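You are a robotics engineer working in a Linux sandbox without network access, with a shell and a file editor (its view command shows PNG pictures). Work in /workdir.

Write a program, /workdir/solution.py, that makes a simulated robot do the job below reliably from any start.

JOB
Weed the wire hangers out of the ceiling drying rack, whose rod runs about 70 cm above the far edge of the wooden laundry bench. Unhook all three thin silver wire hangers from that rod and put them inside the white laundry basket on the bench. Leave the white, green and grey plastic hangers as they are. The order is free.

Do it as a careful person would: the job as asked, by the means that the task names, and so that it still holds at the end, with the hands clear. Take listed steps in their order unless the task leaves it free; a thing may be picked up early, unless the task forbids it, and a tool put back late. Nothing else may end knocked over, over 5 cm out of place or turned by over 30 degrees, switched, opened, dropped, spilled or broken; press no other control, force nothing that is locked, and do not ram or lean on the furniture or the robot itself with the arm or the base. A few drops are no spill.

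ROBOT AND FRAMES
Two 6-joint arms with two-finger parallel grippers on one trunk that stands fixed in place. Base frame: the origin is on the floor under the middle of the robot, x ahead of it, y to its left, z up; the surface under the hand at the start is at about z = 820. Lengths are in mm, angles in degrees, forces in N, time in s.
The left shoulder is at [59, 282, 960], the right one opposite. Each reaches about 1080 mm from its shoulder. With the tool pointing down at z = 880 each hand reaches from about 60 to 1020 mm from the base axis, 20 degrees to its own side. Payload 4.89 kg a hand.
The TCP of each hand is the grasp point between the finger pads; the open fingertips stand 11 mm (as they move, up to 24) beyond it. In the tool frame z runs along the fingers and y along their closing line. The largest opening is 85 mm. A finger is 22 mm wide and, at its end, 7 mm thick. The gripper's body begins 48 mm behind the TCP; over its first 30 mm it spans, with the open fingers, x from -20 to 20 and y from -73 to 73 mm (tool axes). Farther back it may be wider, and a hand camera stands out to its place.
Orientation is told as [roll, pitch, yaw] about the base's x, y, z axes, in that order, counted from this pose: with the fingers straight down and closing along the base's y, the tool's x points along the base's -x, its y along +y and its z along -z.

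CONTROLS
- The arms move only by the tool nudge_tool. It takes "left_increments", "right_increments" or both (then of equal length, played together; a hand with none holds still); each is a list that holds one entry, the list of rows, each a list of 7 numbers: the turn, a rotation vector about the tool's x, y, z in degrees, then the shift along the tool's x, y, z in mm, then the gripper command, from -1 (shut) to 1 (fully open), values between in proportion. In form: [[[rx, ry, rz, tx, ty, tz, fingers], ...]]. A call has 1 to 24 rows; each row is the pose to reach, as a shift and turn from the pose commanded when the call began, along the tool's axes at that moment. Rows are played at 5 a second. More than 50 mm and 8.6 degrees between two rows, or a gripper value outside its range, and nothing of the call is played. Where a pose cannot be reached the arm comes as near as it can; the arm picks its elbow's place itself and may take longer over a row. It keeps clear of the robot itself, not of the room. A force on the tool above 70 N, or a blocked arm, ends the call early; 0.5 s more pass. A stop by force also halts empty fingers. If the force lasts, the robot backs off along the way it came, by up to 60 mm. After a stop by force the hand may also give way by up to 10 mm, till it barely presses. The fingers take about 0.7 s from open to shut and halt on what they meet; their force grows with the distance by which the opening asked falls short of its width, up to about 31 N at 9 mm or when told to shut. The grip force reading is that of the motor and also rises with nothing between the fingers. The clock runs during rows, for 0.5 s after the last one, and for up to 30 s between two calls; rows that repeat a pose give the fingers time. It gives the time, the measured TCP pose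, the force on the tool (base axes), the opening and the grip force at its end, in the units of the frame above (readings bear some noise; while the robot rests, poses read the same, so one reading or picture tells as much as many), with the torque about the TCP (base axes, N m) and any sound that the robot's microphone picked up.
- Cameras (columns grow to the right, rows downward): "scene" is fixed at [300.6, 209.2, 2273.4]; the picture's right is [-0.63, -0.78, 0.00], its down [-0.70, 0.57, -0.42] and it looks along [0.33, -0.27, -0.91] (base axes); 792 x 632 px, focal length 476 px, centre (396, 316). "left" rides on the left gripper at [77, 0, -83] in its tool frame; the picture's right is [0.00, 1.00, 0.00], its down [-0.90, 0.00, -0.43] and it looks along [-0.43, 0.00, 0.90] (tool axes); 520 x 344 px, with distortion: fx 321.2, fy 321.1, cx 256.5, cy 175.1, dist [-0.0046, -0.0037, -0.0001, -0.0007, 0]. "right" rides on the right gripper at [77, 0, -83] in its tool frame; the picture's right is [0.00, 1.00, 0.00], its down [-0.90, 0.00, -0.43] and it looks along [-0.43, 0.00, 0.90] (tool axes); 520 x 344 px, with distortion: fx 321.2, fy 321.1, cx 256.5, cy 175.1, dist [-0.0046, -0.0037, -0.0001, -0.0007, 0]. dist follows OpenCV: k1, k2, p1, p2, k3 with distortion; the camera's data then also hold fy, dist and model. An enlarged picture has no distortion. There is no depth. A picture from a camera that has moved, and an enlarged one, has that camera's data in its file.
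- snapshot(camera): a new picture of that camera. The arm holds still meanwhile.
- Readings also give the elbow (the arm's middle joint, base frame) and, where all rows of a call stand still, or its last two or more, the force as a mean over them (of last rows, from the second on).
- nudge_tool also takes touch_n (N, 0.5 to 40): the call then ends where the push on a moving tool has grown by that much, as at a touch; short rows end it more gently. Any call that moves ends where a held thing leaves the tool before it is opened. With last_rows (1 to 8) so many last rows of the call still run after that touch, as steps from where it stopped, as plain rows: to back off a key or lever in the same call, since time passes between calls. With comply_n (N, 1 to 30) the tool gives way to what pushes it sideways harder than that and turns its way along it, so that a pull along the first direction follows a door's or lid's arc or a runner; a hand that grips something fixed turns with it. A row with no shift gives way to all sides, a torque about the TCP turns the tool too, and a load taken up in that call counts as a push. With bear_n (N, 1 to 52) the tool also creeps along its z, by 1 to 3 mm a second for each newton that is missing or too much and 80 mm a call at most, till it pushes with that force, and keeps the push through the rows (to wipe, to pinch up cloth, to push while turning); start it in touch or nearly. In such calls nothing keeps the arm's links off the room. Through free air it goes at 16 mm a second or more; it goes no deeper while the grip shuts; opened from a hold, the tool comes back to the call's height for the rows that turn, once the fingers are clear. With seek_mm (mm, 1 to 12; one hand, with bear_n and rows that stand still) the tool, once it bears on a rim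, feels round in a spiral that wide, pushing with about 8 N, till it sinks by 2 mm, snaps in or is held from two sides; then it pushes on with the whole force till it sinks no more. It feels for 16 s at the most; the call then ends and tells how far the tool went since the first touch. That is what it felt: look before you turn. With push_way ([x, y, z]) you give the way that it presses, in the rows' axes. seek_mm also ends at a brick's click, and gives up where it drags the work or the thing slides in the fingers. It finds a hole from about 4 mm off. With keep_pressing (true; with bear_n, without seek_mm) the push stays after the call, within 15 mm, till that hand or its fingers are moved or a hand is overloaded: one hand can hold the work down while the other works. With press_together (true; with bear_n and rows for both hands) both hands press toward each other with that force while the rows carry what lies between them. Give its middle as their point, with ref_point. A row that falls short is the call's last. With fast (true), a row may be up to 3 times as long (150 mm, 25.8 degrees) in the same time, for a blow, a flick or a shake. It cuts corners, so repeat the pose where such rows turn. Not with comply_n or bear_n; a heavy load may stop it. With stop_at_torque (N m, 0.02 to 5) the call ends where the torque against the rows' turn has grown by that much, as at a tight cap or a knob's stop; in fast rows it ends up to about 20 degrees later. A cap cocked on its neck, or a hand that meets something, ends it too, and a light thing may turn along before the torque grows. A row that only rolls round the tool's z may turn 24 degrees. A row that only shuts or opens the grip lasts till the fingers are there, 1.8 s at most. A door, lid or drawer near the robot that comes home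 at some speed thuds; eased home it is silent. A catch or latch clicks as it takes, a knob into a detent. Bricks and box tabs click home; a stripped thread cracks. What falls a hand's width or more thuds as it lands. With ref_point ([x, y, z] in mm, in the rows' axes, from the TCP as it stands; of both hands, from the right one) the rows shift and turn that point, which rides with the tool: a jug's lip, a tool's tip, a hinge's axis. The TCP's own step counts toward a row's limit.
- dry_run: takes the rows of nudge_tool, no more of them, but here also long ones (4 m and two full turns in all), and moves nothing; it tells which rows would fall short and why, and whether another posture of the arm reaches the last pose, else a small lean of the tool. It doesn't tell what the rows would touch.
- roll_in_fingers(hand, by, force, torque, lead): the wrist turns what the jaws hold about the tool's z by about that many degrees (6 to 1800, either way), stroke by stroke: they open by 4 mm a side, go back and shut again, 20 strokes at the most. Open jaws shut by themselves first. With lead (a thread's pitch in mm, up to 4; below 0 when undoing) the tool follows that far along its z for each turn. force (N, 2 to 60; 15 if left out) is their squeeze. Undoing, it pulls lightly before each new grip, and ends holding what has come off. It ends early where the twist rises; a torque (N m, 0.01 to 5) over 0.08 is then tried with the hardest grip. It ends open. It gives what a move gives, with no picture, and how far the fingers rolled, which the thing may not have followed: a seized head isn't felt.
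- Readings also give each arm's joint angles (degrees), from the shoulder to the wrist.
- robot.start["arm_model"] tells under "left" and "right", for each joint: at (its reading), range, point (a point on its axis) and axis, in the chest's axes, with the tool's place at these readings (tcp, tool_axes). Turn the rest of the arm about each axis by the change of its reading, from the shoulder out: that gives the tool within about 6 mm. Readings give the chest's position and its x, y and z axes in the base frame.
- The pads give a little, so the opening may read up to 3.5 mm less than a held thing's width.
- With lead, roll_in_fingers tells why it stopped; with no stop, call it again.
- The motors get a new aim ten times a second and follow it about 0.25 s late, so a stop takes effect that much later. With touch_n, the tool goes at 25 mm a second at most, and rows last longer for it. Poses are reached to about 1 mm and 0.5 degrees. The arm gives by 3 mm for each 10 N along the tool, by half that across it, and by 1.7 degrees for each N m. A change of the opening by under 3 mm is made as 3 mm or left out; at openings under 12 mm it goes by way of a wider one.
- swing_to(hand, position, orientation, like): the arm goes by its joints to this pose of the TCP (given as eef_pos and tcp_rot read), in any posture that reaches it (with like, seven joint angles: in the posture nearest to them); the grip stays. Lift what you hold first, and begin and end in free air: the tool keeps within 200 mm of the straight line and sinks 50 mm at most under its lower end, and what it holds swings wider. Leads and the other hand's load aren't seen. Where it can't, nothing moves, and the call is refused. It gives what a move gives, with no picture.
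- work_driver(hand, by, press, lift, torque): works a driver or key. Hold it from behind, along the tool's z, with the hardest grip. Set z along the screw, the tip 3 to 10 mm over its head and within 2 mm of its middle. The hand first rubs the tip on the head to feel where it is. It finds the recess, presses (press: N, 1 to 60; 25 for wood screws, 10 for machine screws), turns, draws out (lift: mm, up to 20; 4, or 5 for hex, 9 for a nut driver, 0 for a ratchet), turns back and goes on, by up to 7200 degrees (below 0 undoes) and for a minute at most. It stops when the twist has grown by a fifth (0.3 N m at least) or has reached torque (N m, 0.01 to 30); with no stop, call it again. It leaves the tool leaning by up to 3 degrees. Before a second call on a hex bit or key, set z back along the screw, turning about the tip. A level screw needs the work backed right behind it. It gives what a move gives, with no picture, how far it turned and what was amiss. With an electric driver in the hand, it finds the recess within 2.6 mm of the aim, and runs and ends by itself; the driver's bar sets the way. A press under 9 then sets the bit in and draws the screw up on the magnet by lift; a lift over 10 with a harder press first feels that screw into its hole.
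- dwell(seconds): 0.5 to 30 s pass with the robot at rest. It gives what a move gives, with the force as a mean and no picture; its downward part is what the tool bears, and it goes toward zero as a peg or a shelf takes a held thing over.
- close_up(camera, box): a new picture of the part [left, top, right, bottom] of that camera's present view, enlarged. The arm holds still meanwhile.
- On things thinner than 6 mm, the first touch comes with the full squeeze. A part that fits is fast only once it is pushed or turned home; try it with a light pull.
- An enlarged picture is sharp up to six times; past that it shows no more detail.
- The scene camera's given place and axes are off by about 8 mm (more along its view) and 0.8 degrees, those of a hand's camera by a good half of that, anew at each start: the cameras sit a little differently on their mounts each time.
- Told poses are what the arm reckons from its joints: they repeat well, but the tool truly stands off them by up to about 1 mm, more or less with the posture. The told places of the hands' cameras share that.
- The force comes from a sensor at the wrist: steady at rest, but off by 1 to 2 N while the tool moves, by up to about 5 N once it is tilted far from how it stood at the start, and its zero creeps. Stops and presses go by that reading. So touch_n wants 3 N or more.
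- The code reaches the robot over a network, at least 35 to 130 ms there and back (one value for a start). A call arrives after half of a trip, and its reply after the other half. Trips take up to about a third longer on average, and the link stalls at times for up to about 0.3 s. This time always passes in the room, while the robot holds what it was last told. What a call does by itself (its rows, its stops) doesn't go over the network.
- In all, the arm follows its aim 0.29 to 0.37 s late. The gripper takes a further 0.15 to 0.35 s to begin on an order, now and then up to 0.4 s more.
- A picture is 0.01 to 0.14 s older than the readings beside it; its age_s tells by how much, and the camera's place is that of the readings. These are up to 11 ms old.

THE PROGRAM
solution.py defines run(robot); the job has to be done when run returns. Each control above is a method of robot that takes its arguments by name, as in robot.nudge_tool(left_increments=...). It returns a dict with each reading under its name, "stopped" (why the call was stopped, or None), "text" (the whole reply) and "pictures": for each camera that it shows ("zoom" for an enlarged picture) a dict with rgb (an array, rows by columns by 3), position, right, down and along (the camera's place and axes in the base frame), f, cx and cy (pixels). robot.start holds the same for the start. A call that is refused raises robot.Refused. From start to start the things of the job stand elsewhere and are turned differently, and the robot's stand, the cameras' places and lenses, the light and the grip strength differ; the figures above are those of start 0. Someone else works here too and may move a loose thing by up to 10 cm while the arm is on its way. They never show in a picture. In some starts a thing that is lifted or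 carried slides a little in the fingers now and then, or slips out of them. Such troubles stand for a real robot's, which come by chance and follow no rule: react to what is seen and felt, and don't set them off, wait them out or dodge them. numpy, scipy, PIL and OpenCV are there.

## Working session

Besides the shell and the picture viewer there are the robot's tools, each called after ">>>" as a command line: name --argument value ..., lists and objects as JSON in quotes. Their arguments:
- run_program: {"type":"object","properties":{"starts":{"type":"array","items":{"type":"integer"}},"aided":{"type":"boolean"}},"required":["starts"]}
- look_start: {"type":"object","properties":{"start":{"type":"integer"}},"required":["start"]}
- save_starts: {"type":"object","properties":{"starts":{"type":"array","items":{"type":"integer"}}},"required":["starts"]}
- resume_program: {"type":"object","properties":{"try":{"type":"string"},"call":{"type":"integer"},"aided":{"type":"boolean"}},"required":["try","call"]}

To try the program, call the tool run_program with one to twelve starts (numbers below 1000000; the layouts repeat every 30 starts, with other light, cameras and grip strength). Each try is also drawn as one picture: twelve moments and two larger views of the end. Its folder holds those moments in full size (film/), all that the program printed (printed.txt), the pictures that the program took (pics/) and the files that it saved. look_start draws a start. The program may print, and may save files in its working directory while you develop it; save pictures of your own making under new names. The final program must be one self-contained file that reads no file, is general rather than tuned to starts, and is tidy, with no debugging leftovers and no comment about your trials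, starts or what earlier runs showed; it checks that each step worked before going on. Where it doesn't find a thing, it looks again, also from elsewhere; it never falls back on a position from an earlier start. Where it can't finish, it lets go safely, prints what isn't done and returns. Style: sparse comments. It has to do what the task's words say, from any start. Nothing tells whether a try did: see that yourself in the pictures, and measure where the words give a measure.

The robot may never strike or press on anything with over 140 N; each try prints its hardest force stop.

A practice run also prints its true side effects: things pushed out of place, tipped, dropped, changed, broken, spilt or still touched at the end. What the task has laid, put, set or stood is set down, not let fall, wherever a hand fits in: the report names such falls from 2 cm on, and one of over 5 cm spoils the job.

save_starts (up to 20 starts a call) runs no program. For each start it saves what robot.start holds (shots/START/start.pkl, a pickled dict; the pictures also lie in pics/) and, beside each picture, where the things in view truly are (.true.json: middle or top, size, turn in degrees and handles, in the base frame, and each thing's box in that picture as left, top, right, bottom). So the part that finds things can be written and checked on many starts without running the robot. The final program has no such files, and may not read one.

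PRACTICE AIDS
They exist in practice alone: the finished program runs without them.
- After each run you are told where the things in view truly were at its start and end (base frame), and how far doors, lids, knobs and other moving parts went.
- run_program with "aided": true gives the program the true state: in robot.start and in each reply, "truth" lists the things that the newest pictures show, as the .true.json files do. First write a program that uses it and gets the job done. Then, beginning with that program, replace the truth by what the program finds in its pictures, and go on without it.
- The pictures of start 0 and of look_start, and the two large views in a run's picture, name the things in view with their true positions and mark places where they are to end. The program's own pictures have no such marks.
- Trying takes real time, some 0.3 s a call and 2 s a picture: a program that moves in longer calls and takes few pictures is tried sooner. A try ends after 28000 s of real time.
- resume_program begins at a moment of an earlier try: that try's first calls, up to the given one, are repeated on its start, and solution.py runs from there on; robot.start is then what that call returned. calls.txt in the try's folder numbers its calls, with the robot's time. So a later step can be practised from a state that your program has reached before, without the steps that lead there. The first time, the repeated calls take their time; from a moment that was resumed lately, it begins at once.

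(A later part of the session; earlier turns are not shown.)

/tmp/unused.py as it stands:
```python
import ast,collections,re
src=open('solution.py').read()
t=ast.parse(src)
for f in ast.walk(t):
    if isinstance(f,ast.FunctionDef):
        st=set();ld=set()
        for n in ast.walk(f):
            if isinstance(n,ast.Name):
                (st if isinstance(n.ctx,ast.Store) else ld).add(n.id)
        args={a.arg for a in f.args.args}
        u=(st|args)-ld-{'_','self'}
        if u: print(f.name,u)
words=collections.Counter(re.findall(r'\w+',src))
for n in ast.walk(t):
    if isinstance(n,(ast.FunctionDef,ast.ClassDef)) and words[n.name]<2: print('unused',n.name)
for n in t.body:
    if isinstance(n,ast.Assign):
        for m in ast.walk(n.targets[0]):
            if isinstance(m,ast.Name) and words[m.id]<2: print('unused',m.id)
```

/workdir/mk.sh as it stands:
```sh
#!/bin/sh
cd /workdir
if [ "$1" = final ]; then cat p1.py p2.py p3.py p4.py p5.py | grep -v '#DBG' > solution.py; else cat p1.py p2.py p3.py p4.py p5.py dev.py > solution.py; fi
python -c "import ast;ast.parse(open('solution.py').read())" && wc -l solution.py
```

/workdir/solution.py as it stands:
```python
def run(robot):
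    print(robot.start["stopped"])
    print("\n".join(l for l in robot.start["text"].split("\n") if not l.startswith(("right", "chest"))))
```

```bash
cd /workdir && cat p1.py p2.py
```

```text
"""Moves the wire hangers from the drying rack into the laundry basket. Poses are 4x4 matrices; mm and degrees."""
import itertools
from functools import cached_property
from types import SimpleNamespace

import cv2
import numpy as np
from scipy.ndimage import gaussian_filter, gaussian_filter1d, maximum_filter
from scipy.signal import fftconvolve
from scipy.spatial.transform import Rotation as Rot

X, Y, Z = np.eye(3)
DOWN = np.diag([-1.0, 1.0, -1.0])
BENCH_Z = 820.0
FLOOR_Z, RIM_Z = BENCH_Z + 4, BENCH_Z + 270
ROD_RADIUS = 11.5
OPEN = 85.0


class Trouble(Exception):
    pass


# ---------------------------------------------------------------- geometry

def first(entry):
    return entry[0]


def unit(v):
    v = np.asarray(v, float)
    return v / np.maximum(np.linalg.norm(v, axis=-1, keepdims=True), 1e-9)


def pose(p=(0, 0, 0), R=None):
    T = np.eye(4)
    T[:3, 3] = p
    if R is not None:
        T[:3, :3] = R
    return T


def shift(x=0.0, y=0.0, z=0.0):
    return pose((x, y, z))


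def turn(axis, deg, about=(0, 0, 0)):
    R = Rot.from_rotvec(axis * deg, degrees=True).as_matrix()
    return pose(about - R @ about, R)


def inv(T):
    return np.linalg.inv(T)


def apply(T, points):
    return np.asarray(points) @ np.swapaxes(T[..., :3, :3], -1, -2) + T[..., None, :3, 3]


def difference(A, B):
    D = inv(A) @ B
    return np.r_[Rot.from_matrix(D[:3, :3]).as_rotvec(degrees=True), D[:3, 3]]


def offset(d):
    return pose(d[3:], Rot.from_rotvec(d[:3], degrees=True).as_matrix())


def apart(A, B):
    d = difference(A, B)
    return np.linalg.norm(d[3:]), np.linalg.norm(d[:3])


def line(start, goals, mm, deg):
    poses = []
    for goal in goals:
        length, angle = apart(start, goal)
        n = int(max(1, np.ceil(length / mm), np.ceil(angle / deg)))
        poses += [start @ offset(difference(start, goal) * k / n) for k in range(1, n + 1)]
        start = goal
    return poses


def level(az, el=0.0):
    """Fingers toward that bearing and elevation, closing sideways, camera on top."""
    return turn(Z, az) @ turn(Y, -90 - el) @ pose(R=DOWN) @ turn(Z, 180)


def basket_gap(basket, balls):
    p = apply(inv(basket), balls[:, :3])
    height = np.clip(p[:, 2], FLOOR_Z, RIM_Z - 9)
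    t = (height - FLOOR_Z) / (RIM_Z - FLOOR_Z)
    lip = 9.0 * (t > 0.85)
    q = np.abs(p[:, :2]) - np.column_stack([156 + 28 * t, 61 + 28 * t])
    side = np.linalg.norm(np.maximum(q, 0), axis=1) + np.minimum(q.max(1), 0) - 88 - lip
    return (np.hypot(side, p[:, 2] - height) - lip - balls[:, 3]).min()


def ball_gap(a, b):
    return (np.linalg.norm(a[:, None, :3] - b[:, :3], axis=2) - a[:, None, 3] - b[:, 3]).min()


def resample(corners, step):
    """Points along a polyline, and its direction at each."""
    corners = np.asarray(corners, float)
    along = np.r_[0, np.cumsum(np.linalg.norm(np.diff(corners, axis=0), axis=1))]
    cuts = np.linspace(0, along[-1], max(2, round(along[-1] / step) + 1))
    p = np.column_stack([np.interp(cuts, along, c) for c in corners.T])
    return (p[1:] + p[:-1]) / 2, unit(p[1:] - p[:-1])


def curves(polylines, step):
    return [np.vstack(part) for part in zip(*(resample(c, step) for c in polylines))]


# A hanger's frame: origin in the middle of its bar, x along the bar, z toward the hook.
HALF = [(0, 0), (195, 0), (200, 1), (207, 5), (210, 13), (208, 24), (200, 37), (187, 48.5), (170, 57.5), (150, 62),
        (140, 59.5), (129, 53.5), (120, 58), (100, 68), (60, 83), (20, 98), (10, 104), (4, 116), (0, 122)]
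HOOK = [(0, 122), (0, 133), (10, 142), (20, 152), (24, 164), (23, 175), (17, 185), (9, 189.5), (0, 191),
        (-9, 189), (-17, 184), (-23, 174), (-25, 164), (-23, 156)]
LUG = [(136, -2), (136, -14), (143, -23), (152, -25), (160, -23), (165, -18), (165, -12)]
ROD_V, RING_V, FOOT_V = 177.0, 167.0, -27.0


def flat(outline, sign):
    return [(sign * u, 0, v) for u, v in outline]


BODY = [flat(part, sign) for part in (HALF, LUG) for sign in (-1, 1)]
HULL = curves(BODY + [flat(HOOK, 1)], 24)[0]
RING, PIVOT = (0, 0, RING_V), (-200, 0, 25)
SAGGED_HULL = np.vstack([HULL, apply(turn(Y, 13, PIVOT), HULL[HULL[:, 2] < 20])])


def hanger_balls(H, hull=HULL):
    return np.column_stack([apply(H, hull), np.full(len(hull), 5.0)])


# ---------------------------------------------------------------- arms

class Kinematics:
    def __init__(self, start, side):
        m = {k: np.array(v, float) for k, v in start["arm_model"][side].items()}
        chest = pose(start["chest position"], np.transpose(start["chest axes"]))
        self.at = m["at"]
        self.limits = m["range"].T + np.outer([3, -3], m["range"][:, 1] > 0)
        self.point = apply(chest, m["point"])
        self.axis = unit(m["axis"] @ chest[:3, :3].T)
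        self.tool = chest @ pose(m["tcp"], Rot.from_matrix(m["tool_axes"].T).as_matrix())
        self.inward = -1.0 if side == "left" else 1.0
        self.bend = -self.inward
        self.hull = HULL if side == "left" else SAGGED_HULL

    def forward(self, q):
        turns = Rot.from_rotvec(self.axis * np.radians(q - self.at)[:, None]).as_matrix()
        R, t = np.eye(3), np.zeros(3)
        points, axes = [], []
        for p, a, T in zip(self.point, self.axis, turns):
            points.append(R @ p + t)
            axes.append(R @ a)
            t = t + R @ (p - T @ p)
            R = R @ T
        return pose(t, R) @ self.tool, np.array(points), np.array(axes)

    def inverse(self, goal, q):
        q = np.array(q, float)
        for _ in range(40):
            T, points, axes = self.forward(q)
            err = np.r_[goal[:3, 3] - T[:3, 3], 200 * Rot.from_matrix(goal[:3, :3] @ T[:3, :3].T).as_rotvec()]
            if np.linalg.norm(err) < 0.5:
                return q
            J = np.vstack([np.cross(axes, T[:3, 3] - points).T, 200 * axes.T])
            dq = np.degrees(np.linalg.solve(J.T @ J + 25 * np.eye(7), J.T @ err))
            q = np.clip(q + dq * min(1, 20 / np.abs(dq).max()), *self.limits)
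        return None

    def posture(self, goal):
        """Joint angles for a pose, elbow up and the wrist bent to the side that this arm works with."""
        wrist = apply(goal, [(0, 0, -242)])[0] - self.point[0]
        bearing = np.arctan2(self.inward * wrist[1], wrist[0]) - np.arcsin(min(1, 134 / np.hypot(*wrist[:2])))
        q = np.array([np.degrees(bearing), 0, 0, 90, 90, 90, 0.0])
        across = self.forward(q)[2][1]
        along = self.bend * goal[:3, 2]
        q[4] = (np.degrees(np.arctan2(along @ np.cross(across, Z), -along[2])) + 166) % 360 - 76
        q[5] = self.bend * np.degrees(np.arccos(np.clip(self.inward * goal[:3, 2] @ across, -1, 1)))
        T, points, axes = self.forward(q)
        if np.linalg.norm(points[4] + goal[:3, 3] - T[:3, 3] - points[0]) > 806:
            return None
        q[6] = difference(T, goal)[2] * np.sign(axes[6] @ T[:3, 2])
        return self.inverse(goal, np.clip(q, *self.limits))

    def balls(self, q, load=None):
        """Spheres (x, y, z, radius) that cover the links, the hand and a hanger held at `load`."""
        T, p, a = self.forward(q)
        across = self.inward * a[1]
        h = apply(T, [(0, 0, -262), (0, 0, -85), (0, -45, -60), (0, 45, -60), (40, 0, -110), (77, 0, -95),
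                      (0, 0, -30), (0, 0, 0)])
        links = [(p[0], p[1] + 20 * across, 72, 4), (p[1], p[3] + 131 * across, 47, 30),
                 (p[3] + 145 * across, p[3], 60, 4), (p[3], p[4], 60, 18),
                 (p[4] - 28 * across, p[5], 50, 7), (p[5] + 0.2 * (p[5] - p[6]), p[6], 46, 6), (h[0], h[1], 42, 8),
                 (h[2], h[3], 28, 3), (h[4], h[5], 30, 2), (h[6], h[7], 22, 2)]
        balls = [np.column_stack([np.linspace(s, e, n), np.full(n, r)]) for s, e, r, n in links]
        return np.vstack(balls if load is None else balls + [hanger_balls(T @ load, self.hull)])


class Arm:
    def __init__(self, robot, side):
        self.robot, self.side = robot, side
        self.kin = Kinematics(robot.start, side)
        self.read(robot.start)
        self.opening = OPEN
        self.load = None
        self.mount = camera_mount(robot.start["pictures"][side], self.tool)

    def read(self, reply):
        s = self.side
        R = Rot.from_euler("xyz", reply[s + "_tcp_rot"], degrees=True).as_matrix()
        self.tool = pose(reply[s + "_eef_pos"], R @ DOWN)
        self.q = np.array(reply[s + "_joint angles"], float)
        self.width = reply[s + "_grip_width"]
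        if self.width < 1.5:
            self.load = None

    def play(self, poses, **options):
        """True if the tool got to the last of the poses."""
        command = 2 * self.opening / OPEN - 1
        for k in range(0, len(poses), 24):
            part = poses[k:k + 24]
            rows = [difference(self.tool, T).tolist() + [command] for T in part]
            reply = self.robot.nudge_tool(**{self.side + "_increments": [rows]}, **options)
            self.read(reply)
            mm, deg = apart(self.tool, part[-1])
            if not reply["stopped"] and mm > 5: note("settle", self.side, round(mm), self.q, [l for l in reply["text"].split("\n") if "row" in l])  #DBG
            if reply["stopped"] or mm > 15 or deg > 5:
                note("short", self.side, str(reply["stopped"])[:62], round(mm), round(deg), reply[self.side + "_contact_force"])  #DBG
                return False
        return True

    def rest(self):
        self.read(self.robot.dwell(seconds=0.8))

    def attempt(self, *goals, mm=40.0, deg=7.0, **options):
        return self.play(line(self.tool, goals, mm, deg), **options)

    def move(self, *goals, **options):
        if not self.attempt(*goals, **options):
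            raise Trouble(f"the {self.side} arm was stopped on its way")

    def fingers(self, opening):
        self.opening = opening
        self.play([self.tool] * 2)

    def nearest(self, poses):
        return int(np.argmin([apart(self.tool, T)[0] for T in poses]))

    def spans_hook(self):
        return 46 < self.width < 58

    def check_hook(self):
        if not self.spans_hook():
            raise Trouble(f"a hanger has slipped in the {self.side} hand")

    def release(self, **options):
        self.fingers(70)
        self.load = None
        self.attempt(self.tool @ shift(z=-60), **options)

    def look(self):
        return View(self.robot.snapshot(camera=self.side)["pictures"][self.side], self.mount)

    def balls(self):
        return self.kin.balls(self.q, self.load)
```

```bash
cd /workdir && cat p3.py p4.py
```

```text
# ---------------------------------------------------------------- seeing

def rounded_box(a, b, r, z):
    t = np.radians(np.arange(0, 91, 10))
    arc = np.column_stack([a - r + r * np.cos(t), b - r + r * np.sin(t), np.full(len(t), z)])
    return np.vstack([arc, arc[::-1] * (-1, 1, 1), arc * (-1, -1, 1), arc[::-1] * (1, -1, 1), arc[:1]])


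def model(polylines, step, wire=False):
    points, tangents = curves(polylines, step)
    return SimpleNamespace(points=points, tangents=tangents, wire=wire)


def pad_edges(side):
    face, inner, outer = 42.5 * side, 44.1 * side, 49.3 * side
    return [[(11, inner, -24), (11, inner, 7)], [(11, outer, -24), (11, outer, 7)], [(9, face, 10.8), (-9, face, 10.8)],
            [(-10.5, face, -20), (-10.5, face, 9)]] + 3 * [[(11, inner, 8), (11, outer, 8)]]


PADS = model(pad_edges(1) + pad_edges(-1), 2)
RIM = model([rounded_box(290, 195, 105, RIM_Z), rounded_box(272, 177, 88, RIM_Z)], 8)
SKETCH, FRAME = model(BODY, 12, wire=True), model(BODY, 6, wire=True)
ENDS = [flat(HALF[2:8], s) for s in (1, -1)]
NECKS = {s: model([flat([(4, 137), (18, 150)], s)], 2, wire=True) for s in (1, -1)}
HANGERS = {s: model(BODY + 3 * ENDS + 2 * [flat(HOOK, s)], 5, wire=True) for s in (1, -1)}


class View:
    def __init__(self, picture, mount=np.eye(4)):
        self.pose = pose(picture["position"], np.transpose([picture[k] for k in ("right", "down", "along")])) @ mount
        self.eye = self.pose[:3, 3]
        self.f, self.centre = picture["f"], np.array([picture["cx"], picture["cy"]]) - 0.5
        rgb = np.asarray(picture["rgb"], np.float32)
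        size = rgb.shape[1::-1]
        if picture.get("dist") is not None:
            lens = np.array([[self.f, 0, self.centre[0]], [0, self.f, self.centre[1]], [0, 0, 1]])
            maps = cv2.initUndistortRectifyMap(lens, np.array(picture["dist"], float), None, lens, size, cv2.CV_32F)
            rgb = cv2.remap(rgb, *maps, cv2.INTER_CUBIC, borderMode=cv2.BORDER_REPLICATE).clip(0)
        self.rgb = rgb  #DBG
        self.size = np.array(size)
        grey = rgb.mean(2)
        self.grey = np.log(grey + 0.3 * np.median(grey) + 1)

    def project(self, points):
        p = (points - self.eye) @ self.pose[:3, :3]
        scale = self.f / np.maximum(p[..., 2], 20)
        return p[..., :2] * scale[..., None] + self.centre, scale

    def inside(self, uv, border=3):
        return ((uv > border) & (uv < self.size - 1 - border)).all(-1)

    def sample(self, uv, image=None):
        rows = uv.reshape(-1, uv.shape[-2], 2).astype(np.float32)
        image = self.grey if image is None else image
        parts = [cv2.remap(image, rows[k:k + 30000], None, cv2.INTER_LINEAR, borderMode=cv2.BORDER_REPLICATE)
                 for k in range(0, len(rows), 30000)]
        return np.vstack(parts).reshape(uv.shape[:-1] + image.shape[2:])

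    @cached_property
    def lines(self):
        """For each of twelve directions, how much a thin line stands out near each pixel."""
        pixels = np.dstack(np.meshgrid(*map(np.arange, self.size)))
        maps = []
        for angle in np.arange(12) * np.pi / 12:
            along, normal = np.array([[np.cos(angle), np.sin(angle)], [-np.sin(angle), np.cos(angle)]])
            g = sum(self.sample(pixels + k * along) for k in (-3, -1.5, 0, 1.5, 3)) / 5
            a, b = (self.sample(pixels + k * normal, g) for k in (-3, 3))
            raw = np.maximum(np.abs(g - (a + b) / 2) - 0.6 * np.abs(a - b), 0)
            near = maximum_filter(raw / (raw + 0.08), 3)
            near = gaussian_filter(near, 1.3) - gaussian_filter(near, 8)
            maps.append(near / (near.std() + 0.02))
        return np.array(maps)

    def across(self, shape, T, reach):
        """Evidence (0 to 1) for a wire or an edge at steps to either side of each point of a shape."""
        points = apply(T, shape.points)
        uv, scale = self.project(points)
        ahead = self.project(apply(T, shape.points + shape.tangents))[0] - uv
        along = unit(ahead)
        normal = along[..., ::-1] * (1, -1)
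        step = np.maximum(scale, 0.6) if shape.wire else np.full_like(scale, 0.6)
        cut = uv[..., None, :] + (normal * step[..., None])[..., None, :] * np.arange(-reach - 4, reach + 5)[:, None]
        g = sum(self.sample(cut + k * along[..., None, :]) for k in (-2, 0, 2)) / 3
        if shape.wire:
            middle, spread = (g[..., 8:] + g[..., :-8]) / 2, np.abs(g[..., 8:] - g[..., :-8])
            raw = sum(np.abs(g[..., k:k - 8] - middle) for k in (3, 4, 5)) / 3 - 0.6 * spread
        else:
            raw = 0.5 * np.abs(g[..., 5:-3] - g[..., 3:-5])
        raw = np.maximum(raw, 0)
        weight = np.minimum(np.linalg.norm(ahead, axis=-1) / scale, 1) * self.inside(uv)
        return raw / (raw + 0.06), weight, uv, normal / step[..., None]


def support(views, shape, T, slack=2):
    """How much better the pictures show a shape at T than just beside it."""
    total = mass = 0
    for view in views:
        evidence, weight = view.across(shape, T, 8)[:2]
        gain = evidence[..., 8 - slack:9 + slack].max(-1) - evidence[..., [0, 1, -2, -1]].mean(-1)
        total, mass = total + (gain * weight).sum(-1), mass + weight.sum(-1)
    return total / np.maximum(mass, 0.15 * len(shape.points))


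def fit(views, shape, T, spread, about=(0, 0, 0)):
    """The pose near T that the pictures show best; spread is its likely error, as in difference()."""
    rng = np.random.default_rng(0)
    spread = np.asarray(spread, float)

    def at(x):
        return T @ pose(about) @ offset(x * spread) @ inv(pose(about))

    x, cov = np.zeros(6), np.eye(6)
    for count in (4000, 1500, 800, 500, 400, 400):
        tries = rng.multivariate_normal(np.zeros(6), cov, count).astype(np.float32)
        tries[0] = 0
        score, mass = 0, 1e-6
        for view in views:
            evidence, weight, uv, normal = view.across(shape, at(x), 50)
            seen = weight > 0.05
            if not seen.any():
                continue
            slope = np.float32([((view.project(apply(at(x + d), shape.points))[0] - uv) * normal).sum(1)[seen] * 100
                                for d in np.eye(6) / 100])
            moves = tries @ slope
            evidence = gaussian_filter1d(evidence[seen], 0.6 + 0.12 * moves.std(), axis=1)
            cells = np.stack([moves + 50, np.broadcast_to(np.float32(range(seen.sum())), moves.shape)], -1)
            score, mass = score + view.sample(cells, evidence) @ weight[seen], mass + weight.sum()
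        strain = (x + tries) ** 2 * (spread > 0)
        best = tries[np.argsort(0.002 * strain.sum(1) + (strain > 16).sum(1) - score / mass)[:30]]
        x, cov = x + best[0], 1.3 * np.cov(best.T) + 0.03 * cov
    return at(x)


def search_plane(views, shape, z, span, cell=5.0):
    """Likely poses of a shape that lies level at height z over the bench, the best first."""
    xs, ys = np.arange(-50, 1000, cell), np.arange(-850, 850, cell)
    ground = np.dstack([*np.meshgrid(xs, ys, indexing="ij"), np.full((len(xs), len(ys)), z)])
    field = 0
    for view in views:
        uv = view.project(ground)[0]
        g = view.sample(uv, cv2.GaussianBlur(view.grey, None, 1.0))
        slope = (cv2.Sobel(g, -1, 0, 1) + 1j * cv2.Sobel(g, -1, 1, 0)) / 8
        field = field + view.inside(uv) * slope ** 2 / (np.abs(slope) ** 2 + 0.03 ** 2)
    field = gaussian_filter(field, 1.2) - gaussian_filter(field, 7)
    half = int(np.linalg.norm(shape.points[:, :2], axis=1).max() / cell) + 2
    scores = []
    for yaw in range(0, span, 3):
        stamp = np.zeros((2 * half + 1,) * 2, np.complex64)
        cells = np.round(apply(turn(Z, yaw), shape.points)[:, :2] / cell).astype(int)
        np.add.at(stamp, tuple((half - cells).T), -(apply(turn(Z, yaw), shape.tangents) @ (1, -1j, 0)) ** 2)
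        scores.append(fftconvolve(field, stamp, "same").real)
    return [shift(xs[i], ys[j]) @ turn(Z, 3 * k) for k, i, j in peaks(np.array(scores), 9)[:20]]


def camera_mount(picture, tool):
    """The error of a hand camera's given pose, from where it shows the open fingers."""
    view = View(picture)
    return inv(view.pose) @ tool @ inv(fit([view], PADS, tool, (0.4, 0.4, 0.4, 5, 5, 5))) @ view.pose


def best_fit(views, shape, guesses, spread, about=(0, 0, 0)):
    poses = [fit(views, shape, T, spread, about) for T in guesses]
    return max(((support(views, shape, T), T) for T in poses), key=first)


def baskets_in(views, guesses):
    return [fit(views, RIM, T, (0, 0, 2.5, 15, 15, 0)) for T in guesses[:6]]


def rod_places(views):
    """Where (x, z) a dark rod may run across in front of the robot, the best first."""
    grid = np.stack(np.meshgrid(np.arange(740, 1160, 3.0), np.arange(1400, 1620, 2.0), np.arange(-380, 0, 20.0),
                                indexing="ij"), -1)[..., [0, 2, 1]]
    score = 0
    for view, side in itertools.product(views, (-1, 1)):
        out = side * unit(np.cross(Y, grid - view.eye))
        inner, outer = (view.sample(view.project(grid + r * out)[0]) for r in (ROD_RADIUS - 4, ROD_RADIUS + 4))
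        score = score + np.tanh(3 * (outer - inner)).mean(-1)
    return [grid[i, j, 0, ::2] for i, j in peaks(score, 11)]


def peaks(score, size):
    cells = np.argwhere(score == maximum_filter(score, size))
    return cells[np.argsort(-score[tuple(cells.T)])]


def scan(views, shape, poses):
    """A quick, forgiving score for a wire shape at each of many poses."""
    total = 0
    for view in views:
        uv, scale = view.project(apply(poses, shape.points))
        ahead = view.project(apply(poses, shape.points + shape.tangents))[0] - uv
        bins = np.round(np.arctan2(ahead[..., 1], ahead[..., 0]) * 12 / np.pi).astype(int) % 12
        u, v = np.moveaxis(np.clip(np.round(uv), 0, view.size - 1).astype(int), -1, 0)
        weight = view.inside(uv) * np.minimum(np.linalg.norm(ahead, axis=-1) / scale, 1)
        total = total + np.sqrt(0.05 + np.maximum((view.lines[bins, v, u] * weight).mean(-1), -0.05))
    return total / len(views)


def hangers_on(views, rod):
    """The wire hangers on a rod at (x, z), the surest first; hook is 1 where a hook opens toward the robot, else -1."""
    places = np.array([shift(rod[0], y, rod[1] - ROD_V) for y in range(-620, 300, 3)])
    poses = places[:, None] @ np.array([turn(Z, yaw) for yaw in np.arange(-45, 46, 1.5)])
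    guesses = [poses[i, j] for i, j in peaks(scan(views, SKETCH, poses), 9)[:8]]
    fits = [fit(views, FRAME, H, (0.5, 0.5, 1.5, 4, 4, 4)) for H in guesses]
    scores = [np.sort([support([view], FRAME, H) for view in views])[:2 * len(views) // 3].mean() for H in fits]
    note("rod", rod, [(round(H[1, 3]), round(s, 2)) for s, H in zip(scores, fits)])  #DBG
    found = []
    for score, H in sorted(zip(scores, fits), key=first, reverse=True):
        if score > 0.35 and all(abs(H[1, 3] - other.pose[1, 3]) > 10 for other in found):
            vote = sum(s * support([view], NECKS[s], H, 1) for view in views for s in NECKS)
            note("neck", round(vote, 2), H=H)  #DBG
            found.append(SimpleNamespace(pose=H, hook=1 if vote > 0 else -1, sure=abs(vote) > 0.8))
    return found


def hanger_in(view, basket):
    """Whether a wire hanger lies on the floor of the basket."""
    places = np.array([basket @ shift(x, y, FLOOR_Z + 2) for x in range(-54, 55, 6) for y in range(-72, 73, 6)])
    yaws = [side + yaw for side in (0, 180) for yaw in range(-36, 37, 3)]
    turns = np.array([turn(Z, yaw) @ turn(X, -90) @ shift(z=-60) for yaw in yaws])
    poses = (places[:, None] @ turns).reshape(-1, 4, 4)
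    guesses = poses[np.argsort(scan([view], SKETCH, poses))[-5:]]
    note("free", round(best_fit([view], FRAME, guesses, (0, 2, 0, 5, 2, 5))[0], 2))  #DBG
    return best_fit([view], FRAME, guesses, (0, 2, 0, 5, 2, 5))[0] > 0.27


# ---------------------------------------------------------------- planning

END_GRIP = shift(-164, 0, 60) @ level(0, 24) @ shift(z=-5)
WATCH, HOVER = shift(-65, 0, -120), shift(z=45)
LEAN, LANDING_TILT = 18.0, 8.0
PARK = pose((155, -280, 1630)) @ level(0, 70) @ shift(z=242)
STANDBY = pose((380, 300, 1390), DOWN)
TRUNK = np.array([(-85, 0, z, 30) for z in range(1000, 1400, 50)] + [(-90, y, 1470, 95) for y in (-80, 0, 80)])


def hook_grip(skew=0.0, twist=0.0):
    """The tool in the hanger's frame: jaws across the hook, the hand leaning away from its camera."""
    return pose(RING) @ turn(Z, twist) @ turn(Y, skew) @ turn(X, -LEAN) @ turn(Z, 90) @ pose(R=DOWN)


def tipping(foot, grip, tipped=80, lean=0, slant=0, steps=1):
    """Tool poses that tip a hanger over its lower edge while the hook swivels about an axis of that slant."""
    axis = turn(Y, slant)[:3, 0]
    return [foot @ shift(y=drag) @ turn(X, -a) @ shift(z=-FOOT_V) @ turn(axis, a - b + LEAN, RING) @ grip
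            for a, b, drag in np.linspace((LANDING_TILT, LANDING_TILT + LEAN, 0), (tipped, lean, 6), steps + 1)]


def around_end(H, angle, swivel):
    """The fingertips to both sides of the end of a hanger that has gone by `angle` of its swivel."""
    return H @ turn(Z, angle) @ turn(Z, swivel - angle, PIVOT) @ shift(z=-8) @ END_GRIP @ shift(z=-35)


def unhooking(H, hook):
    """Tool poses that take the hook up, over the rod, down beside it and away."""
    aside = 47 if hook > 0 else 56
    path = [(0, 0), (0, 14), (0, 17), (4, 26), (11, 34), (24, 46), (40, 45), (aside, 28), (aside, -42)]
    return [H @ shift(hook * u, 0, v) @ END_GRIP for u, v in path] + [H @ shift(-65, 0, -45) @ END_GRIP]


def looking(eye, target):
    """The tool, camera on top, that shows the target a little above the fingers."""
    d = np.subtract(target, eye)
    az, el = np.degrees([np.arctan2(d[1], d[0]), np.arctan2(d[2], np.hypot(*d[:2]))])
    return pose(eye) @ level(az, el + 18) @ shift(-77, 0, 83)


def upright(p):
    return pose(p[:3]) @ turn(Z, p[3]) @ turn(Y, p[4]) @ turn(X, p[5])


def bearings(H):
    return np.r_[H[:3, 3], Rot.from_matrix(H[:3, :3]).as_euler("ZYX", degrees=True)]


class Room:
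    def __init__(self):
        self.basket = None
        self.rod = None

    def gap(self, balls, other=None, rack=True):
        gaps = [ball_gap(balls, TRUNK)]
        if self.basket is not None:
            gaps.append(basket_gap(self.basket, balls))
        if self.rod is not None and rack:
            d = self.rod - (240, 213) - balls[:, [0, 2]]
            gaps.append((np.linalg.norm(np.maximum(d, 0), axis=1) + np.minimum(d.max(1), 0) - balls[:, 3]).min())
        if other is not None:
            gaps.append(ball_gap(balls, other) - 15)
        return min(gaps)

    def follow(self, kin, q, poses, load=None, bent=0, **options):
        """The least clearance along these poses, with the elbow that far bent, and the joint angles at their end."""
        least, bent = np.inf, min(bent, q[3] - 1)
        for T in poses:
            q, before = kin.inverse(T, q), q
            if q is None or q[3] < bent or np.abs(q - before).max() > 45:
                return -np.inf, before
            least = min(least, self.gap(kin.balls(q, load), **options))
        return least, q

    def route(self, arm, goal, other):
        kin = arm.kin
        q = kin.posture(goal)
        if q is None:
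            raise Trouble(f"the {arm.side} hand cannot reach its goal")

        def by_joints(a, b):
            return [kin.forward(v)[0] for v in np.linspace(a, b, int(np.abs(b - a).max() / 7) + 2)[1:]]

        def ways():
            if arm.q[5] * q[5] > 0 and abs(q[6] - arm.q[6]) < 170:
                yield line(arm.tool, [goal], 40, 7)
            yield by_joints(arm.q, q)
            for swing, lift, fold in ((0, -15, 0), (0, 0, -20), (0, -25, 15), (0, -20, -15), (20, -10, 0)):
                via = (arm.q + q) / 2 + [swing, lift, 0, fold, 0, 0, 0]
                yield by_joints(arm.q, via) + by_joints(via, q)

        wanted = min([35] + [self.gap(kin.balls(v, arm.load), other) - 3 for v in (arm.q, q)])
        best = (-np.inf, None)
        for way in ways():
            best = max(best, (self.follow(kin, arm.q, way, arm.load, other=other)[0], way), key=first)
            if best[0] >= wanted:
                break
        if best[0] < 12: note("route gap", arm.side, best[0], wanted)  #DBG
        if best[0] < min(wanted - 5, 0):
            raise Trouble(f"the {arm.side} arm has no free way")
        return best[1][:-1] + [goal]

    def carry(self, kin, q, start, goal, other=None):
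        """A way on which the hanger keeps hanging straight, turned whichever way round the wrist allows."""
        grip, a, b = hook_grip(), bearings(start), bearings(goal)
        short = (b[3] - a[3] + 180) % 360 - 180
        ways = []
        for spin, sink, part in itertools.product((short, short - 360 * np.sign(short)), (0, 35), (1, 0.6, 0.3, 0)):
            b[3] = a[3] + spin
            low = np.r_[a[:3] - sink * Z, a[3], 0, 0] if sink else a
            spun = np.r_[low[:3] + part * (b - low)[:3], b[3], part * b[4:]]
            way = [upright(p) @ grip for s, e in ((a, low), (low, spun), (spun, b))
                   for p in np.linspace(s, e, int(np.linalg.norm((e - s) / np.repeat([30, 7], 3))) + 2)[1:]]
            gap = self.follow(kin, q, way, inv(grip), other=other, bent=16)[0]
            ways.append((gap, way))
            if gap > 20:
                break
        return max(ways, key=first)

    def way_down(self, kin, q, foot, grip, slants):
        """How flat the arm has room to lay the hanger, best about the first of the slants."""
        ways = []
        for tipped in range(82, 49, -4):
            for lean, slant in itertools.product((0, -7, -14, -21), slants):
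                gap = self.follow(kin, q, tipping(foot, grip, tipped, lean, slant, 4), bent=12)[0]
                score = 3 * min(gap, 6) + min(gap, 14) + 0.1 * gap + tipped - 0.4 * abs(slant - slants[0])
                ways.append((score, gap, (tipped, lean, slant)))
            if max(ways)[1] > 14:
                break
        return max(ways)

    def landing(self, arm, foot, hook, skew, twist):
        """The skew to land with, as near to the given one as the arm has room for, and the way down from there."""
        choices = (foot, np.linspace(skew, 0, int(abs(skew) / 3) + 2)), (foot @ turn(Z, -twist), (-6, -3, 0, 3, 6))
        for spot, skews in choices:
            plans = []
            for tried in skews:
                grip, slant = hook_grip(tried, twist), hook * (5.5 if hook * tried > -7 else -4)
                stand = tipping(spot, grip)[0]
                gap, q = self.follow(arm.kin, arm.q, line(arm.tool, [HOVER @ stand, stand], 40, 7), bent=12)
                if gap < 0:
                    continue
                score, gap, how = self.way_down(arm.kin, q, spot, grip, [slant, slant / 2, 0])
                if gap > 0:
                    plans.append((score - abs(tried - skew), tried, tipping(spot, grip, *how, 24)))
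                    dbg = {**(dbg if len(plans) > 1 else {}), tried: (round(gap), how)}  #DBG
            if plans:
                note("landing", round(skew, 1), round(twist, 1), spot is foot, round(max(plans, key=first)[1], 1), dbg[max(plans, key=first)[1]])  #DBG
                return max(plans, key=first)[1:]
        raise Trouble("the floor of the basket is out of reach")

    def swivel_plan(self, kin, H, hook):
        """How far to turn a hanger on its hook so that the upper arm stays clear of the basket."""
        plans = []
        for angle in (0, 7, -7, -14, -21):
            T = H @ turn(Z, angle)
            q = kin.posture(T @ END_GRIP)
            if q is not None and (angle == 0 or -22 < bearings(T)[3] < 6):
                gap = self.follow(kin, q, unhooking(T, hook)[-4:], rack=False)[0]
                plans.append((min(gap, 14) - 0.1 * abs(angle), gap, angle))
        _, gap, angle = max(plans, default=(0, -np.inf, 0))
        note("swivel", gap, angle)  #DBG
        if gap < -25:
            raise Trouble("a hanger is out of reach")
        return angle

    def retreat(self, arm, H, other):
        """Out of the rack and down, for a hanger that hung at H."""
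        ways = []
        for yaw, aside in ((0, -20), (-10, -20), (-20, -20), (-20, 20), (10, -20)):
            places = [shift(-170, -20, -60), shift(-300, aside, -120) @ turn(Z, yaw) @ turn(Y, 12)]
            way = line(arm.tool, [H @ T @ END_GRIP for T in places], 25, 5)
            gap = self.follow(arm.kin, arm.q, way[1:], inv(END_GRIP), other=other, rack=False)[0]
            ways.append((min(gap, 22), way))
        note("retreat", [round(max(w[0], -99)) for w in ways])  #DBG
        return max(ways, key=first)[1]

    def lay_plan(self, kin):
        """How a hanger that hangs from this arm enters the basket, lands on edge and is tipped flat."""
        plans, grip = [], hook_grip()
        for along, side in itertools.product((0, 20, -20, 32, -32), (0, 180)):
            if plans and abs(along) > 20:
                break
            spot = turn(Z, side) @ shift(along, -102 + 0.5 * abs(along), FLOOR_Z)
            foot = self.basket @ spot
            landing = tipping(foot, grip)[0]
            q = kin.posture(landing)
            if q is None:
                continue
            ways_in = []
            for tilt in (0, 12, -12, 22, -22, 30, -30):
                entry = foot @ shift(tilt, 30, RIM_Z - FLOOR_Z + 62 + 2.6 * abs(tilt)) @ turn(Y, tilt)
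                way = line(landing, [HOVER @ landing, entry @ grip], 60, 10)
                gap, end = self.follow(kin, q, way)
                gap = min([gap] + [self.gap(hanger_balls(T @ inv(grip))) + 12 for T in way])
                ways_in.append((min(gap, 22) + 0.3 * min(end[3], 35) - 0.05 * abs(tilt), gap, entry, end[6]))
            score_in, gap_in, entry, wrist = max(ways_in, key=first)
            score_down, gap_down, _ = self.way_down(kin, q, foot, grip, [0])
            if min(gap_in, gap_down) > 0:
                score = score_in + score_down - 0.2 * abs(along) - 0.025 * abs(wrist)
                plans.append((score, SimpleNamespace(spot=spot, entry=entry, wrist=wrist)))
                plans[-1][1].dbg = (foot[:2, 1], np.array([gap_in, gap_down, along, bearings(entry)[4], *_, wrist]))  #DBG
        if not plans:
            raise Trouble("the floor of the basket is out of reach")
        note("lay", *max(plans, key=first)[1].dbg)  #DBG
        return max(plans, key=first)[1]

    def meeting(self, giver, taker, lay, held):
        """Where a hanger that is held by its end changes hands."""
        plans = []
        places = itertools.product((380, 430, 480), (10, 80, 150, 220), (1215, 1260), (30, 45, 60, 75), (12, 22, 32))
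        for x, y, z, yaw, pitch in places:
            H = upright((x, y, z, yaw, pitch, 0))
            give, take = H @ held, H @ hook_grip()
            qg, qt = giver.posture(give), taker.posture(take @ WATCH)
            if qg is None or qt is None or qg[5] > -30 or abs(qt[6]) > 150:
                continue
            gap, q = self.follow(taker, qt, [take @ WATCH, take], other=giver.balls(qg))
            gap = min(gap, self.gap(giver.balls(qg, inv(held))), self.follow(giver, qg, [give @ shift(z=-110)])[0])
            if gap > 5:
                cost = 0.05 * abs(q[6] - lay.wrist) + 0.2 * pitch + 0.01 * y
                plans.append((min(gap, 35) + 0.3 * min(qt[3], 35) - cost, H, q))
        for wanted, (_, H, q) in itertools.product((15, 0), sorted(plans, key=first, reverse=True)[:25]):
            if self.carry(taker, q, H, lay.entry)[0] > wanted:
                note("meeting", bearings(H), round(_), q)  #DBG
                return H
        raise Trouble("the hands have no place to meet")
```

```bash
cd /workdir && sed -i 's/ways.append((min(gap, 22), way))/ways.append((min(gap, 22) - 0.3 * abs(yaw), way))/' p4.py && grep -n "0.3 \* abs(yaw)" p4.py && ./mk.sh final && python /tmp/unused.py; awk 'length>120{print FILENAME": "FNR}' solution.py; grep -n "note(\|truth\|LAST\|dbg\|open(" solution.py; mkdir -p old/v8 && cp p?.py old/v8/ && cp solution.py old/final_v8.py
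```

```text
177:            ways.append((min(gap, 22) - 0.3 * abs(yaw), way))
988 solution.py
```

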